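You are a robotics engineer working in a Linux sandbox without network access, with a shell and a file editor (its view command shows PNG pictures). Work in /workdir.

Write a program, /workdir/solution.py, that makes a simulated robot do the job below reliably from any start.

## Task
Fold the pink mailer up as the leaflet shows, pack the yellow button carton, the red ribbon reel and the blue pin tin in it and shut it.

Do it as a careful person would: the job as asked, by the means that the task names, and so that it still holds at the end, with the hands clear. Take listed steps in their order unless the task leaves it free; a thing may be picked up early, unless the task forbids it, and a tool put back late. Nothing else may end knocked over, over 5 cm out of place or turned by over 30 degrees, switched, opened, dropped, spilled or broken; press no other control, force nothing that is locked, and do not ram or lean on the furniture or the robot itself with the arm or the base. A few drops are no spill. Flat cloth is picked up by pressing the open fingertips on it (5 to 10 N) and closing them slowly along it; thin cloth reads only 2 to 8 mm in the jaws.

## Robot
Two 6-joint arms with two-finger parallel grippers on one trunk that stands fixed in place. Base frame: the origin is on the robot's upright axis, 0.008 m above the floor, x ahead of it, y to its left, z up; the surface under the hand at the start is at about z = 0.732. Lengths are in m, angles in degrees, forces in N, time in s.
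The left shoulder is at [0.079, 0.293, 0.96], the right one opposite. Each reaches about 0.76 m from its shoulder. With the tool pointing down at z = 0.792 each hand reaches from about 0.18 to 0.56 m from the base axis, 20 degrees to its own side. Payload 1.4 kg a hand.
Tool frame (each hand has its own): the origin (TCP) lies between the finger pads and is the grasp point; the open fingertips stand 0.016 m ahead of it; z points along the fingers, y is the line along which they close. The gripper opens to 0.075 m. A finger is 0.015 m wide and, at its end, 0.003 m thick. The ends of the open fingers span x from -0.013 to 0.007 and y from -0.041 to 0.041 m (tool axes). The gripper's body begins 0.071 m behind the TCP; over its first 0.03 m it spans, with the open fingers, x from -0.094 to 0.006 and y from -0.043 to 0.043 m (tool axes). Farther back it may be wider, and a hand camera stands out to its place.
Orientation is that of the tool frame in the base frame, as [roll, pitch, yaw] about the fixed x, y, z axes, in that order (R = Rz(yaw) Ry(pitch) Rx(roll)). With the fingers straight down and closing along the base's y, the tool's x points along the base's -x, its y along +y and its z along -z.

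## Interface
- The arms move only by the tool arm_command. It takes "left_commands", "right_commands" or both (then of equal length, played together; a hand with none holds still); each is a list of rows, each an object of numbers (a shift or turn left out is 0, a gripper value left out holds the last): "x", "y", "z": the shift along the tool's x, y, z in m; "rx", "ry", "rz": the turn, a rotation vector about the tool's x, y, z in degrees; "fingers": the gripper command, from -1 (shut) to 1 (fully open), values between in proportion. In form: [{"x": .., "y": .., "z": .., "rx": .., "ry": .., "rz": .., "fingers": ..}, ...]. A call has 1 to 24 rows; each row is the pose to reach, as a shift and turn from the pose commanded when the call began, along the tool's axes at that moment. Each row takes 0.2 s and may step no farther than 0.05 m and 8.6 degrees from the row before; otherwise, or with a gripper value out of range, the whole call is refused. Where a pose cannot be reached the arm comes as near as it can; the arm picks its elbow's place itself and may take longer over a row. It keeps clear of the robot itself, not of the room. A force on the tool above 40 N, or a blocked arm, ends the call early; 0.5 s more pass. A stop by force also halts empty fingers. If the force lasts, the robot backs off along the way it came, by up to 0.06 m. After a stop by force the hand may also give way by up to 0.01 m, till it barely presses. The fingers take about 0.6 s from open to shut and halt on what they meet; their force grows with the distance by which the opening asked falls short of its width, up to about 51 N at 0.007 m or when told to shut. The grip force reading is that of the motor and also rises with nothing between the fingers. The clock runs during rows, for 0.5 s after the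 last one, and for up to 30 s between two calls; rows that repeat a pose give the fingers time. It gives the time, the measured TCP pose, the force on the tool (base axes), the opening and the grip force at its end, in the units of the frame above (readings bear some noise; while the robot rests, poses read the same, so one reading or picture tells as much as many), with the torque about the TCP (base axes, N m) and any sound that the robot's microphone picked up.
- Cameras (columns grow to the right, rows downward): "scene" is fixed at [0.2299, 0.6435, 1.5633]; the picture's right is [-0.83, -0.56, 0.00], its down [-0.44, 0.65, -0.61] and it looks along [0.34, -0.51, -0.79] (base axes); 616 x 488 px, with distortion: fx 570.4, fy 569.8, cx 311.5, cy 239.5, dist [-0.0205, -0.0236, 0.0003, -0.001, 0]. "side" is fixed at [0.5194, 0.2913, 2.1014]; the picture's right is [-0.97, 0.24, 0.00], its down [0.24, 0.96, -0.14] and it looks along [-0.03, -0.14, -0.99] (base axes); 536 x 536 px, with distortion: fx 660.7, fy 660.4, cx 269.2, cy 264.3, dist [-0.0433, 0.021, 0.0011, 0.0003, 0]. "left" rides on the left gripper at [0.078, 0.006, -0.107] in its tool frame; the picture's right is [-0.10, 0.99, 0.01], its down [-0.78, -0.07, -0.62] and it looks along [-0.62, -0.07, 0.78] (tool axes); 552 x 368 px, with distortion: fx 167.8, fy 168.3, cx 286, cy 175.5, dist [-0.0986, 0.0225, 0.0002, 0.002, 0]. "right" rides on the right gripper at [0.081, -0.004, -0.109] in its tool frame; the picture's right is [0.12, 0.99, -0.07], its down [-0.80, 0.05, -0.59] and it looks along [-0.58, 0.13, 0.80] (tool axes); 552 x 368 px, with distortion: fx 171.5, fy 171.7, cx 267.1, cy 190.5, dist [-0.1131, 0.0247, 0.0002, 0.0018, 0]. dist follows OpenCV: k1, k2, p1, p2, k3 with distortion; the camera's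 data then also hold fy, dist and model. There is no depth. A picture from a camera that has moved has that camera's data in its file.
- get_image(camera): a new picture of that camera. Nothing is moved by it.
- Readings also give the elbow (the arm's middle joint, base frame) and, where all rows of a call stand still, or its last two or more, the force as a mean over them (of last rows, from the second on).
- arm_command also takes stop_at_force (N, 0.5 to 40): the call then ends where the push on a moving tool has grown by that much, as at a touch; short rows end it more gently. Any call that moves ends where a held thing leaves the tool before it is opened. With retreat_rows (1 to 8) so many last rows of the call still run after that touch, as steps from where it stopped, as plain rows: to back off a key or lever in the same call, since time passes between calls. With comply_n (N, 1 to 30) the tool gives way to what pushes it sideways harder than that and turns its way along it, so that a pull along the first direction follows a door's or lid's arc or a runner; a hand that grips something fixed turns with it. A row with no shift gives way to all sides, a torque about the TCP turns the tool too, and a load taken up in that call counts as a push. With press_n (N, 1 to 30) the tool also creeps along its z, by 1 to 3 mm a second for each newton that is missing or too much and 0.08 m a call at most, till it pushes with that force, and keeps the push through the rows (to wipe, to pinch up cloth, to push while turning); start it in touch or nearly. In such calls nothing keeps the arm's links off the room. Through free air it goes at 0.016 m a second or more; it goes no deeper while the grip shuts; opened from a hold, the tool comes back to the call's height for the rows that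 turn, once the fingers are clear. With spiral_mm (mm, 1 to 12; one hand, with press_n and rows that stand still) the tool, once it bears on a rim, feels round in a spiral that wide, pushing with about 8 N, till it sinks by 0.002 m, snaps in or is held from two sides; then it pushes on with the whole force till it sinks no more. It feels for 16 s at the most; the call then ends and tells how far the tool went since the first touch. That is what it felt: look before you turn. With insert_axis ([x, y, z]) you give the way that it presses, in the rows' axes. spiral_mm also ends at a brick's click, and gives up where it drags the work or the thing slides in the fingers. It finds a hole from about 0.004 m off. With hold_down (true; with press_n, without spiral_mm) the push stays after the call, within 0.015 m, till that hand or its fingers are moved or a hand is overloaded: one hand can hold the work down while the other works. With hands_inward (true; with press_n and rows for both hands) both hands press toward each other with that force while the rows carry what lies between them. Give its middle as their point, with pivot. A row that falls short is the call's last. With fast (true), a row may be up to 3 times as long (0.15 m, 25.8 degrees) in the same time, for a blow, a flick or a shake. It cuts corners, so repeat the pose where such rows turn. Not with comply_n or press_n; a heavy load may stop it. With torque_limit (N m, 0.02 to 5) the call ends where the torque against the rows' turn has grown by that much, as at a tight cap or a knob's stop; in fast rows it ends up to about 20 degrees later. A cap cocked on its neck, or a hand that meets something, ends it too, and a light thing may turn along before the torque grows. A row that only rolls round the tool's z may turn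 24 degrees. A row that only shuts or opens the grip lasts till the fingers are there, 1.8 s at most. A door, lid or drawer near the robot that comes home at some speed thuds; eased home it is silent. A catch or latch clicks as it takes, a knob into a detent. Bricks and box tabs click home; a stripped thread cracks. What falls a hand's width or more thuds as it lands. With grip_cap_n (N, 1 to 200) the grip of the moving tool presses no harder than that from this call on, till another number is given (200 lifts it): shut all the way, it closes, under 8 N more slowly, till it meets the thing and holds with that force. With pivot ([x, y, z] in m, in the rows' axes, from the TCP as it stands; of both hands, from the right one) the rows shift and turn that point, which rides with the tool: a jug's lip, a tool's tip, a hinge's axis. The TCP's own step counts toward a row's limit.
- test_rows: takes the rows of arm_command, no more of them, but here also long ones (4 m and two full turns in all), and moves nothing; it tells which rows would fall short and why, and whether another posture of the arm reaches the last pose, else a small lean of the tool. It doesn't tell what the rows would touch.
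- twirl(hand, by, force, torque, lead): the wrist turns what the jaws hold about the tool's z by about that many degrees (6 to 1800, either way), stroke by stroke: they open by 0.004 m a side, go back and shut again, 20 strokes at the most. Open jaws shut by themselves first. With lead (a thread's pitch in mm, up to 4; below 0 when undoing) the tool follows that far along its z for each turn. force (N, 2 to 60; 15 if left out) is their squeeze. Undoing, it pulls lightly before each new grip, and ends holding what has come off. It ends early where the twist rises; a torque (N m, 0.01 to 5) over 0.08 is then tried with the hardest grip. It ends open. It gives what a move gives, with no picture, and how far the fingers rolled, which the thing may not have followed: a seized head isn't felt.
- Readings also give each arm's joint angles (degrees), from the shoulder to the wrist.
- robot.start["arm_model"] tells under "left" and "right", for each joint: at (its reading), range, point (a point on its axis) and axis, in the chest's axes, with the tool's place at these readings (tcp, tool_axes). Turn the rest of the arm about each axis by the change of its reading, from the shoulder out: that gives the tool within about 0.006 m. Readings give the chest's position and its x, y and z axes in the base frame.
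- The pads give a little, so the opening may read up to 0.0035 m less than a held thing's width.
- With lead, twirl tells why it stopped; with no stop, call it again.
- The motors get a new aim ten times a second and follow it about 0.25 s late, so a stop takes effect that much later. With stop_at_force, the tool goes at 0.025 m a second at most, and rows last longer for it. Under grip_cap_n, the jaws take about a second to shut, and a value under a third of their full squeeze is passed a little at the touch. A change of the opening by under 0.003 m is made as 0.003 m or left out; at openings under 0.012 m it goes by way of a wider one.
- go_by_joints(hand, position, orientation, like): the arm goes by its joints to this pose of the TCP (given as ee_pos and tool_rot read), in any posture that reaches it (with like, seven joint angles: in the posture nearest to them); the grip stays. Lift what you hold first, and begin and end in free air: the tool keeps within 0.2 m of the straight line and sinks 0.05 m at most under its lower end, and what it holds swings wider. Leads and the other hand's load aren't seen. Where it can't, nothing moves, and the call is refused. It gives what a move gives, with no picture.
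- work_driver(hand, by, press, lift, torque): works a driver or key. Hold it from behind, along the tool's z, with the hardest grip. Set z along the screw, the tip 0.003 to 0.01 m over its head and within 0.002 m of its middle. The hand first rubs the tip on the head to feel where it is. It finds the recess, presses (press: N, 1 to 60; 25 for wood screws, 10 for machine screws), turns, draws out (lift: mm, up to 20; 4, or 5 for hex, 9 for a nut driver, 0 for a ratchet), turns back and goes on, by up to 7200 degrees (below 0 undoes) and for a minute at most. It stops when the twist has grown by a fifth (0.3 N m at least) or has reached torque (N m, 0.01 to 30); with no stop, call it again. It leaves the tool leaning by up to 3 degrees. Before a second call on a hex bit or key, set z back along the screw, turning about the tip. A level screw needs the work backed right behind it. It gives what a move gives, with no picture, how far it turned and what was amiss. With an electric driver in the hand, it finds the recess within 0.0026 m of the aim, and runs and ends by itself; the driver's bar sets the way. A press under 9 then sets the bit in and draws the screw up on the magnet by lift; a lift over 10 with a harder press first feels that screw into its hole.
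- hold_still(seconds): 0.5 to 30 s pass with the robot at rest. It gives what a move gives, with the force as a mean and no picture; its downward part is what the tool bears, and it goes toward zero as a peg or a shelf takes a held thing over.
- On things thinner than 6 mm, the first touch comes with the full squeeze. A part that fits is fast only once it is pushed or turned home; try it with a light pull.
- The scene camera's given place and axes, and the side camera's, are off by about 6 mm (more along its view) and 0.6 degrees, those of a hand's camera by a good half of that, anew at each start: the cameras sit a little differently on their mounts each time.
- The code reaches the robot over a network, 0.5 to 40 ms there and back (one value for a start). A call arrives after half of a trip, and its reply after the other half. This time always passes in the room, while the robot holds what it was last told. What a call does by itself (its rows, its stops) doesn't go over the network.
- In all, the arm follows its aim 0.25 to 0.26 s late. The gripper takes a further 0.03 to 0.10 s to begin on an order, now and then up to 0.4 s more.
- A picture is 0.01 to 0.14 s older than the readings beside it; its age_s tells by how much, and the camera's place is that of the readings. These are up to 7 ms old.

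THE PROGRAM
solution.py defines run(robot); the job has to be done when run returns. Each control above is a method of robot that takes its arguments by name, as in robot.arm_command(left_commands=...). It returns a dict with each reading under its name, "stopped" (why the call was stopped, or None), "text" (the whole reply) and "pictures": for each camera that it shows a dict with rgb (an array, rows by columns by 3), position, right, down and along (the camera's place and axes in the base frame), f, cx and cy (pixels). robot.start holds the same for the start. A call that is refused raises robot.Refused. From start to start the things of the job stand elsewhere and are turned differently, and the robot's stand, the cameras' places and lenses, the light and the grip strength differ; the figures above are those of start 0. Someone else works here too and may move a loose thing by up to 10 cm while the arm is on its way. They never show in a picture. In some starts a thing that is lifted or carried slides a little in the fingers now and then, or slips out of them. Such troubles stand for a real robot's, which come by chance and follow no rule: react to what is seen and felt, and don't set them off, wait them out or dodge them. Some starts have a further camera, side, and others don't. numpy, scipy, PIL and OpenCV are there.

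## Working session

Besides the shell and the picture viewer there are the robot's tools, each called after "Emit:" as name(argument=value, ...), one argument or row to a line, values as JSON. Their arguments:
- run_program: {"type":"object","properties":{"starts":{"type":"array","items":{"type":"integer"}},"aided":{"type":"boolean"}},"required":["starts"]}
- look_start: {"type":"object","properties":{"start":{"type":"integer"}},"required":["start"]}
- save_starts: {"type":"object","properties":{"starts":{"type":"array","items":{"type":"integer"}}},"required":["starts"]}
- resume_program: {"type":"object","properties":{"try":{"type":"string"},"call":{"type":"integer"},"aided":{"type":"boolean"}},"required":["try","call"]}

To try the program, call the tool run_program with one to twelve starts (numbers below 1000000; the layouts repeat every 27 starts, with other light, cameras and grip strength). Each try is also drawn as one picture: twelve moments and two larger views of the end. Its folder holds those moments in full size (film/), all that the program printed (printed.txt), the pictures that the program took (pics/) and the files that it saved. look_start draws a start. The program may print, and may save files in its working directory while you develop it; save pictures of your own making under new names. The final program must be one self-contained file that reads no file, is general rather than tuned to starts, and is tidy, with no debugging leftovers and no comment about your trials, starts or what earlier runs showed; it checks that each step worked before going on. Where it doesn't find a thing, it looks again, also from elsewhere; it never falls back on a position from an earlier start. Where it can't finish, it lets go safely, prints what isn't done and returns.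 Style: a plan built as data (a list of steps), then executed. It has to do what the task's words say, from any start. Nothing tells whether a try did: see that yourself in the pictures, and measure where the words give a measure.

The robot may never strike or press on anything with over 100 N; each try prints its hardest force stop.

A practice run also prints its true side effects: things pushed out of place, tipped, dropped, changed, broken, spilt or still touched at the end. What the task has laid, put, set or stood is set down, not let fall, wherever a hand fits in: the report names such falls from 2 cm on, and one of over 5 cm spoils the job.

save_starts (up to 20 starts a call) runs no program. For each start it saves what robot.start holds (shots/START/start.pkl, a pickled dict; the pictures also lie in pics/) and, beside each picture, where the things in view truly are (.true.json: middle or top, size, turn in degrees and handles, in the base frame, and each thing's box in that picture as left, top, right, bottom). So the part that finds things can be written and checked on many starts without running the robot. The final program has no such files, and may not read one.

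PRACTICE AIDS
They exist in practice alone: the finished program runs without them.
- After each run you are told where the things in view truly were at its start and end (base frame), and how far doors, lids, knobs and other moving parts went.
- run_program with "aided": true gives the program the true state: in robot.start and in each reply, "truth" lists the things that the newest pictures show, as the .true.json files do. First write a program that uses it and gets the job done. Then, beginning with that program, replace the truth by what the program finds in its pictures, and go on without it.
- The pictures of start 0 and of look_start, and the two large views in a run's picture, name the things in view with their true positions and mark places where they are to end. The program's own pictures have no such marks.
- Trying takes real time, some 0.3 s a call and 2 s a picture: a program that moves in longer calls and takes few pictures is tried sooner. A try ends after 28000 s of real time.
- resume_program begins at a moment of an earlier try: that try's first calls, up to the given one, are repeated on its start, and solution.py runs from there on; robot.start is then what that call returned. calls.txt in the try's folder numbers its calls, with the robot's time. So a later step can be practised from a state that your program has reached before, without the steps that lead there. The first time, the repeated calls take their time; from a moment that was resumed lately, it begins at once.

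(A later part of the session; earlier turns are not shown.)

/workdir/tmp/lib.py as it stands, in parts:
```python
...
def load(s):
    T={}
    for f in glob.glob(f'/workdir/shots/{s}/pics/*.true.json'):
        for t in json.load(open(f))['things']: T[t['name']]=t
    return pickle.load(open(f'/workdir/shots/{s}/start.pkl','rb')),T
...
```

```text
truly, at the end (base frame, m): pink mailer right wall top middle [0.38, 0.003, 0.798], turned to 91.7 degrees (shut 90.0, open 0.0); pink mailer left wall top middle [0.372, 0.183, 0.798], turned to 92.2 degrees (shut 90.0, open 0.0); notions board middle [0.389, -0.067, 0.737], turned -87.0 degrees; pink mailer right outer wall middle [0.38, 0.0, 0.766], turned to 89.6 degrees (shut 90.0, open 0.0); pink mailer right lid wing middle [0.38, 0.011, 0.772], turned to 89.0 degrees (shut 90.0, open 0.0); pink mailer right inner wall middle [0.38, 0.007, 0.767], turned to 87.7 degrees (shut 90.0, open 0.0); pink mailer left outer wall middle [0.371, 0.187, 0.766], turned to 89.6 degrees (shut 90.0, open 0.0); pink mailer left lid wing middle [0.373, 0.176, 0.772], turned to 89.0 degrees (shut 90.0, open 0.0); pink mailer left inner wall middle [0.372, 0.179, 0.766], turned to 87.1 degrees (shut 90.0, open 0.0); pink mailer lid middle [0.376, 0.093, 0.795], turned to 91.5 degrees (shut 90.0, open 0.0); pink mailer back wall middle [0.434, 0.096, 0.766], turned to 90.8 degrees (shut 90.0, open 0.0); pink mailer tuck flap middle [0.319, 0.091, 0.765], turned to 88.1 degrees (shut 90.0, open 0.0); pink mailer front wall middle [0.316, 0.09, 0.766], turned to 89.4 degrees (shut 90.0, open 0.0); open mailing box middle [0.618, 0.541, 0.795], turned 13.0 degrees; mailer leaflet middle [0.766, 0.18, 0.866], turned -91.0 degrees; small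 yellow t-shirt middle [0.373, 0.718, 0.768], its own corners (two of the hem, then the upper outer ends) [[0.342, 0.707, 0.746], [0.367, 0.7, 0.739], [0.431, 0.632, 0.738], [0.347, 0.818, 0.739]], the middle of its top edge [0.417, 0.735, 0.739], 21% lying open
truly, parts that move: pink mailer front wall turns from 90 (shut) to 0 (open) degrees: 0 at the start, 0 to 141.7 on the way, 89.4 at the end; pink mailer left outer wall turns from 90 (shut) to 0 (open) degrees: -0 at the start, -0 to 90.4 on the way, 89.6 at the end; pink mailer back wall turns from 90 (shut) to 0 (open) degrees: -0 at the start, -0 to 141 on the way, 90.8 at the end; pink mailer left front ear turns from 90 (shut) to 0 (open) degrees: -0 at the start, -14.3 to 146.3 on the way, 89.5 at the end; pink mailer right inner wall turns from 90 (shut) to 0 (open) degrees: 0 at the start, 0 to 109.9 on the way, 87.7 at the end; pink mailer left back ear turns from 90 (shut) to 0 (open) degrees: 0 at the start, -10.3 to 144.6 on the way, 89.5 at the end; pink mailer left wall top turns from 90 (shut) to 0 (open) degrees: 0 at the start, 0 to 93 on the way, 92.2 at the end; pink mailer right outer wall turns from 90 (shut) to 0 (open) degrees: -0 at the start, -0.5 to 90.4 on the way, 89.6 at the end
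slide the blank within reach: the blank did not slide all the way
The mailer is folded, packed and shut.

start 4016: the program ran to its end; ended at 1057 s after 1392 calls; force stops 0; side effects: none; picture: runs/143_start4016/film.png
truly, at the start (base frame, m): pink mailer middle [0.413, 0.133, 0.744], turned -131.0 degrees; yellow button carton middle [0.419, -0.159, 0.76], turned 112.0 degrees; pink mailer inside top [0.416, 0.13, 0.745], turned -131.0 degrees; red ribbon reel middle [0.278, -0.122, 0.76], turned -49.0 degrees; blue pin tin middle [0.351, -0.122, 0.76], turned -105.0 degrees; pink mailer right front ear middle [0.27, 0.103, 0.744], turned to -0.0 degrees (shut 90.0, open 0.0); pink mailer right outer wall middle [0.332, 0.038, 0.744], turned to -0.0 degrees (shut 90.0, open 0.0); pink mailer front wall middle [0.344, 0.192, 0.744], turned to 0.0 degrees (shut 90.0, open 0.0); pink mailer right wall top middle [0.309, 0.012, 0.744], turned to 0.0 degrees (shut 90.0, open 0.0); pink mailer right inner wall middle [0.287, -0.014, 0.744], turned to 0.0 degrees (shut 90.0, open 0.0); pink mailer right back ear middle [0.405, -0.013, 0.744], turned to 0.0 degrees (shut 90.0, open 0.0); pink mailer back wall middle [0.482, 0.074, 0.744], turned to -0.0 degrees (shut 90.0, open 0.0); pink mailer left front ear middle [0.421, 0.279, 0.744], turned to -0.0 degrees (shut 90.0, open 0.0); notions board middle [0.353, -0.135, 0.747], turned -105.0 degrees; pink mailer left outer wall middle [0.494, 0.228, 0.744], turned to -0.0 degrees (shut 90.0, open 0.0); pink mailer right lid wing middle [0.481, -0.064, 0.744], turned to 0.0 degrees (shut 90.0, open 0.0)
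truly, at the end (base frame, m): pink mailer right wall top middle [0.378, -0.051, 0.807], turned to 92.3 degrees (shut 90.0, open 0.0); pink mailer left wall top middle [0.38, 0.129, 0.807], turned to 91.5 degrees (shut 90.0, open 0.0); notions board middle [0.353, -0.135, 0.747], turned -105.0 degrees; pink mailer right outer wall middle [0.378, -0.054, 0.776], turned to 89.6 degrees (shut 90.0, open 0.0); pink mailer right lid wing middle [0.379, -0.043, 0.781], turned to 89.0 degrees (shut 90.0, open 0.0); pink mailer right inner wall middle [0.378, -0.047, 0.776], turned to 87.0 degrees (shut 90.0, open 0.0); pink mailer left outer wall middle [0.38, 0.133, 0.776], turned to 89.6 degrees (shut 90.0, open 0.0); pink mailer left lid wing middle [0.381, 0.121, 0.781], turned to 89.0 degrees (shut 90.0, open 0.0); pink mailer left inner wall middle [0.38, 0.125, 0.776], turned to 87.8 degrees (shut 90.0, open 0.0); pink mailer lid middle [0.38, 0.039, 0.804], turned to 91.5 degrees (shut 90.0, open 0.0); pink mailer back wall middle [0.438, 0.039, 0.775], turned to 90.8 degrees (shut 90.0, open 0.0); pink mailer tuck flap middle [0.323, 0.039, 0.774], turned to 88.1 degrees (shut 90.0, open 0.0); pink mailer front wall middle [0.32, 0.039, 0.775], turned to 89.3 degrees (shut 90.0, open 0.0); small yellow t-shirt middle [0.447, 0.65, 0.777], its own corners (two of the hem, then the upper outer ends) [[0.414, 0.643, 0.755], [0.439, 0.633, 0.747], [0.495, 0.559, 0.747], [0.43, 0.753, 0.748]], the middle of its top edge [0.492, 0.663, 0.748], 21% lying open; mailer leaflet middle [0.802, 0.097, 0.875], turned -96.0 degrees; washing tub middle [0.446, 0.652, 0.783], turned -96.0 degrees
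truly, parts that move: pink mailer right front ear turns from 90 (shut) to 0 (open) degrees: -0 at the start, -4.7 to 152.1 on the way, 89.5 at the end; pink mailer right outer wall turns from 90 (shut) to 0 (open) degrees: -0 at the start, -0 to 90.4 on the way, 89.6 at the end; pink mailer front wall turns from 90 (shut) to 0 (open) degrees: 0 at the start, 0 to 137 on the way, 89.3 at the end; pink mailer right wall top turns from 90 (shut) to 0 (open) degrees: 0 at the start, 0 to 93.5 on the way, 92.3 at the end; pink mailer right inner wall turns from 90 (shut) to 0 (open) degrees: 0 at the start, 0 to 110.4 on the way, 87 at the end; pink mailer right back ear turns from 90 (shut) to 0 (open) degrees: 0 at the start, -12.2 to 144.5 on the way, 89.5 at the end; pink mailer back wall turns from 90 (shut) to 0 (open) degrees: -0 at the start, -0 to 141.9 on the way, 90.8 at the end; pink mailer left front ear turns from 90 (shut) to 0 (open) degrees: -0 at the start, -4.7 to 146.5 on the way, 89.5 at the end
slide the blank within reach: the blank did not slide all the way
slide the blank within reach: the blank did not slide all the way
pack the yellow button carton: the yellow button carton is not where it belongs
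The mailer is folded, packed and shut.
```

```bash
cd /workdir && md5sum solution.py && cat tmp/endmont.py && ls -d runs/143_* && ls runs/143_start148 && ls runs/143_start148/pics | tail -5 && grep -nE "hooks|pickle|truth|sys\.path|open\(" solution.py
```

```text
0f6574adfc59600cf7261f1a55b1069d  solution.py
import sys,glob,json,cv2,numpy as np
def crop(f,p,half):
    j=json.load(open(f[:-4]+'.json')); j=j.get('camera',j) if isinstance(j.get('camera'),dict) else j
    im=cv2.imread(f); d=np.array(p)-j['position']; z=d@j['along']; x=j['f']*(d@j['right'])/z+j['cx']; y=j['f']*(d@j['down'])/z+j['cy']; r=int(j['f']*half/z)
    return cv2.resize(cv2.getRectSubPix(im,(2*r,2*r),(x,y)),(200,200),interpolation=cv2.INTER_CUBIC)
def score(f):
    im=np.log(cv2.imread(f).astype(float)+8); r=im[...,2]-im[...,1]; b=im[...,0]-im[...,1]; return r,b
P={135:(.368,.06),136:(.373,.036),137:(.386,.077),138:(.385,.007),139:(.382,.005),140:(.379,.036),141:(.413,.061),142:(.368,.005),143:(.379,.092),144:(.366,.018),145:(.374,.043),146:(.376,.018)}
T=[]
for s,p in P.items():
    F=lambda c:sorted(glob.glob(f'runs/140_start{s}/pics/*_{c}.png'),key=lambda f:int(f.split('/')[-1].split('_')[0]))
    a=crop(F('left')[-6],(*p,.77),.12); b=crop(F('right')[-6],(*p,.77),.12); c=crop(F('right')[-1],(*p,.78),.14)
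    t=np.vstack([a,b,c]); cv2.putText(t,str(s),(4,18),0,.6,(0,255,255),2); T.append(t)
cv2.imwrite('tmp/end140.png',np.vstack([np.hstack(T[:6]),np.hstack(T[6:])]))
runs/143_start1002
runs/143_start148
runs/143_start150
runs/143_start152
runs/143_start154
runs/143_start156
runs/143_start158
runs/143_start159
runs/143_start161
runs/143_start2004
runs/143_start3005
runs/143_start4016
calls.txt
film
film.png
pics
printed.txt
solution.py
996_right.png
997_left.json
997_left.png
998_side.json
998_side.png
1125:    """One finger stands inside the front crease while the other hooks the flat wall's edge up."""
1135:        # The finger hooks the table's edge, unless the wall juts out past that.
```

```bash
cd /workdir && sed -e 's#runs/140_#runs/143_#' -e 's#end140#end143#' -e 's#^P=.*#P={148:(.376,.068),150:(.367,.063),152:(.37,.007),154:(.373,.078),156:(.408,.003),158:(.4,.083),159:(.387,.02),161:(.377,.016),1002:(.392,.007),2004:(.416,.069),3005:(.376,.093),4016:(.38,.039)}#' tmp/endmont.py > tmp/endmont143.py && python tmp/endmont143.py && for d in runs/143_*; do md5sum $d/solution.py; done; python -c "import ast;ast.parse(open('solution.py').read());print('ok')"
```

```text
0f6574adfc59600cf7261f1a55b1069d  runs/143_start1002/solution.py
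0f6574adfc59600cf7261f1a55b1069d  runs/143_start148/solution.py
0f6574adfc59600cf7261f1a55b1069d  runs/143_start150/solution.py
0f6574adfc59600cf7261f1a55b1069d  runs/143_start152/solution.py
0f6574adfc59600cf7261f1a55b1069d  runs/143_start154/solution.py
0f6574adfc59600cf7261f1a55b1069d  runs/143_start156/solution.py
0f6574adfc59600cf7261f1a55b1069d  runs/143_start158/solution.py
0f6574adfc59600cf7261f1a55b1069d  runs/143_start159/solution.py
0f6574adfc59600cf7261f1a55b1069d  runs/143_start161/solution.py
0f6574adfc59600cf7261f1a55b1069d  runs/143_start2004/solution.py
0f6574adfc59600cf7261f1a55b1069d  runs/143_start3005/solution.py
0f6574adfc59600cf7261f1a55b1069d  runs/143_start4016/solution.py
ok
```

View /workdir/tmp/end143.png

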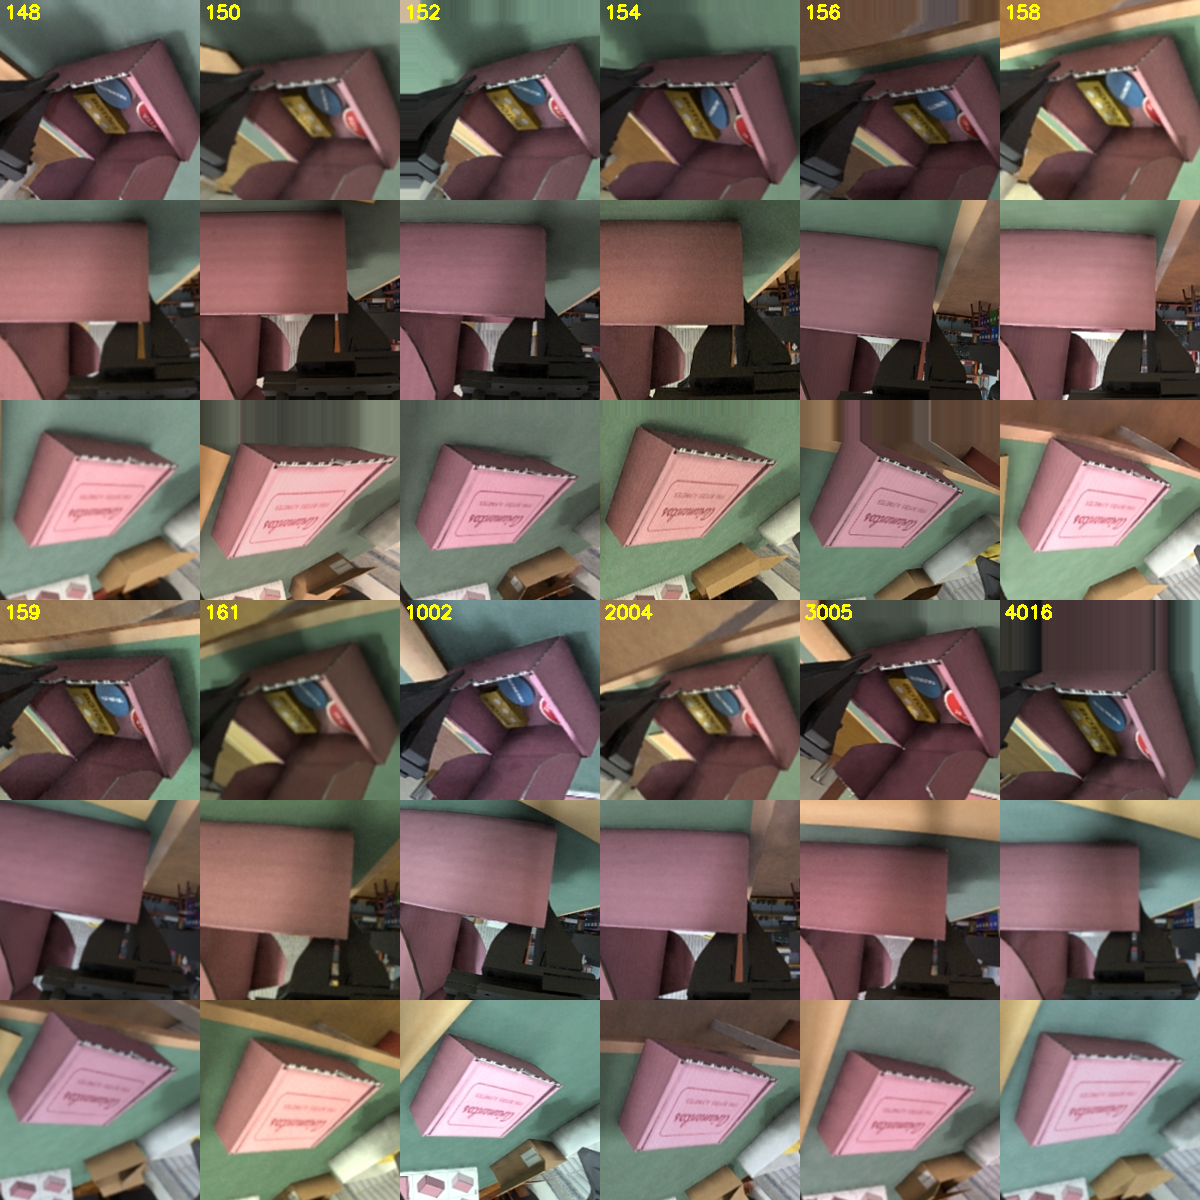

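```bash
cd /workdir && cat > tmp/end143b.py <<'E'
import glob,json,cv2,numpy as np
def crop(f,p,half):
    j=json.load(open(f[:-4]+'.json')); j=j.get('camera',j) if isinstance(j.get('camera'),dict) else j
    im=cv2.imread(f); d=np.array(p)-j['position']; z=d@j['along']; x=j['f']*(d@j['right'])/z+j['cx']; y=j['f']*(d@j['down'])/z+j['cy']; r=min(300,max(10,int(j['f']*half/abs(z))))
    t=cv2.resize(cv2.getRectSubPix(im,(2*r,2*r),(x,y)),(280,280),interpolation=cv2.INTER_CUBIC)
    cv2.putText(t,f.split('start')[1].replace('/pics',''),(4,18),0,.5,(0,255,255),1); return t
R=[]
for s,p in {156:(.408,.003),1002:(.392,.007)}.items():
    for c in('scene','left'):
        F=sorted(glob.glob(f'runs/143_start{s}/pics/*_{c}.png'),key=lambda f:int(f.split('/')[-1].split('_')[0]))
        R.append(np.hstack([crop(F[-k],(*p,.76),.11) for k in (30,20,12,6)]))
cv2.imwrite('tmp/end143b.png',np.vstack(R))
E
python tmp/end143b.py; tail -n 4 runs/143_start156/printed.txt runs/143_start1002/printed.txt
```

```text
==> runs/143_start156/printed.txt <==
lift the front wall off the table: the front crease stands at 9 degrees
The mailer is folded, packed and shut.

==> runs/143_start1002/printed.txt <==
The mailer is folded, packed and shut.
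```

View /workdir/tmp/end143b.png

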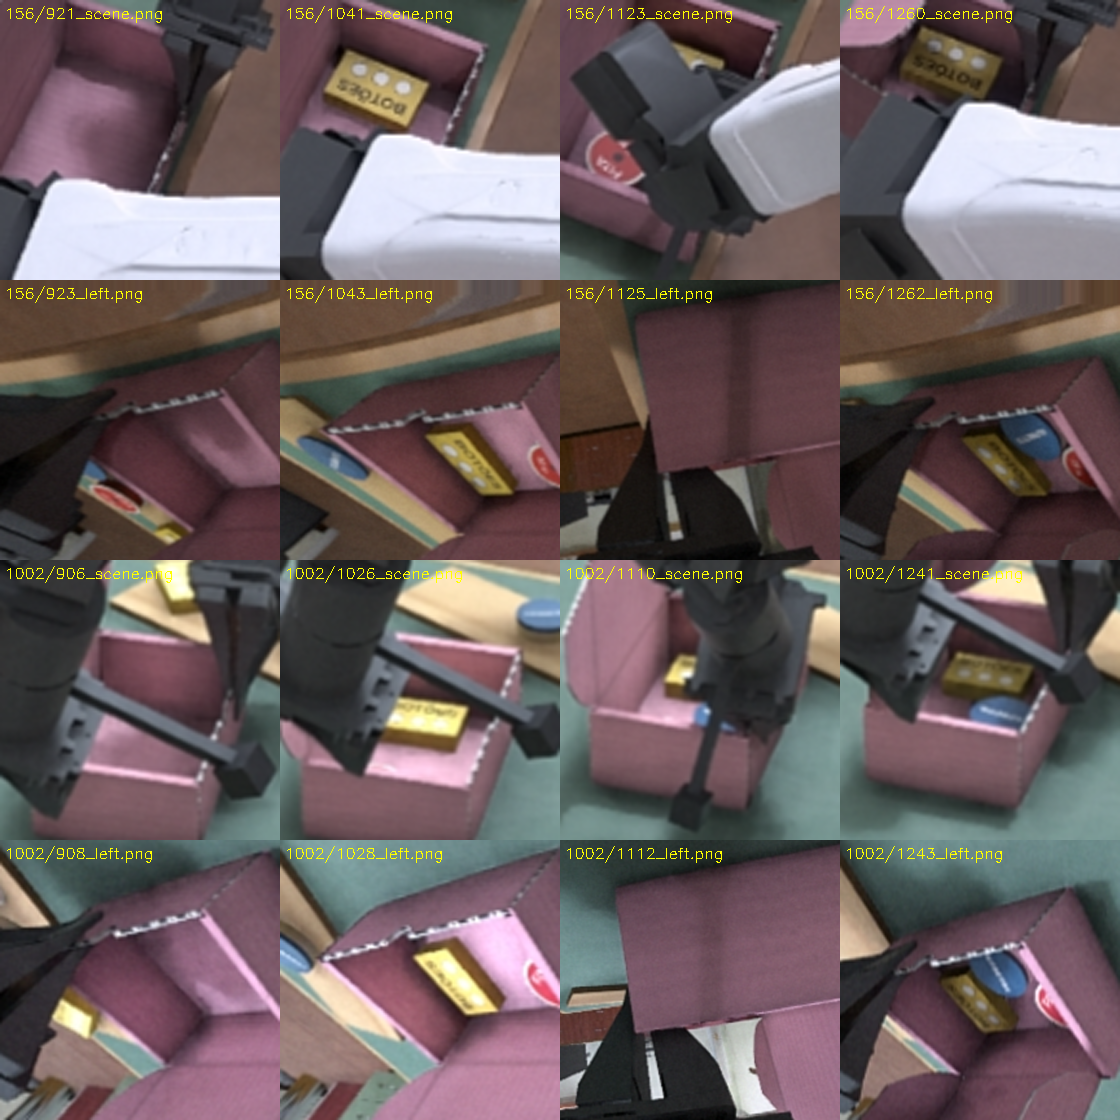

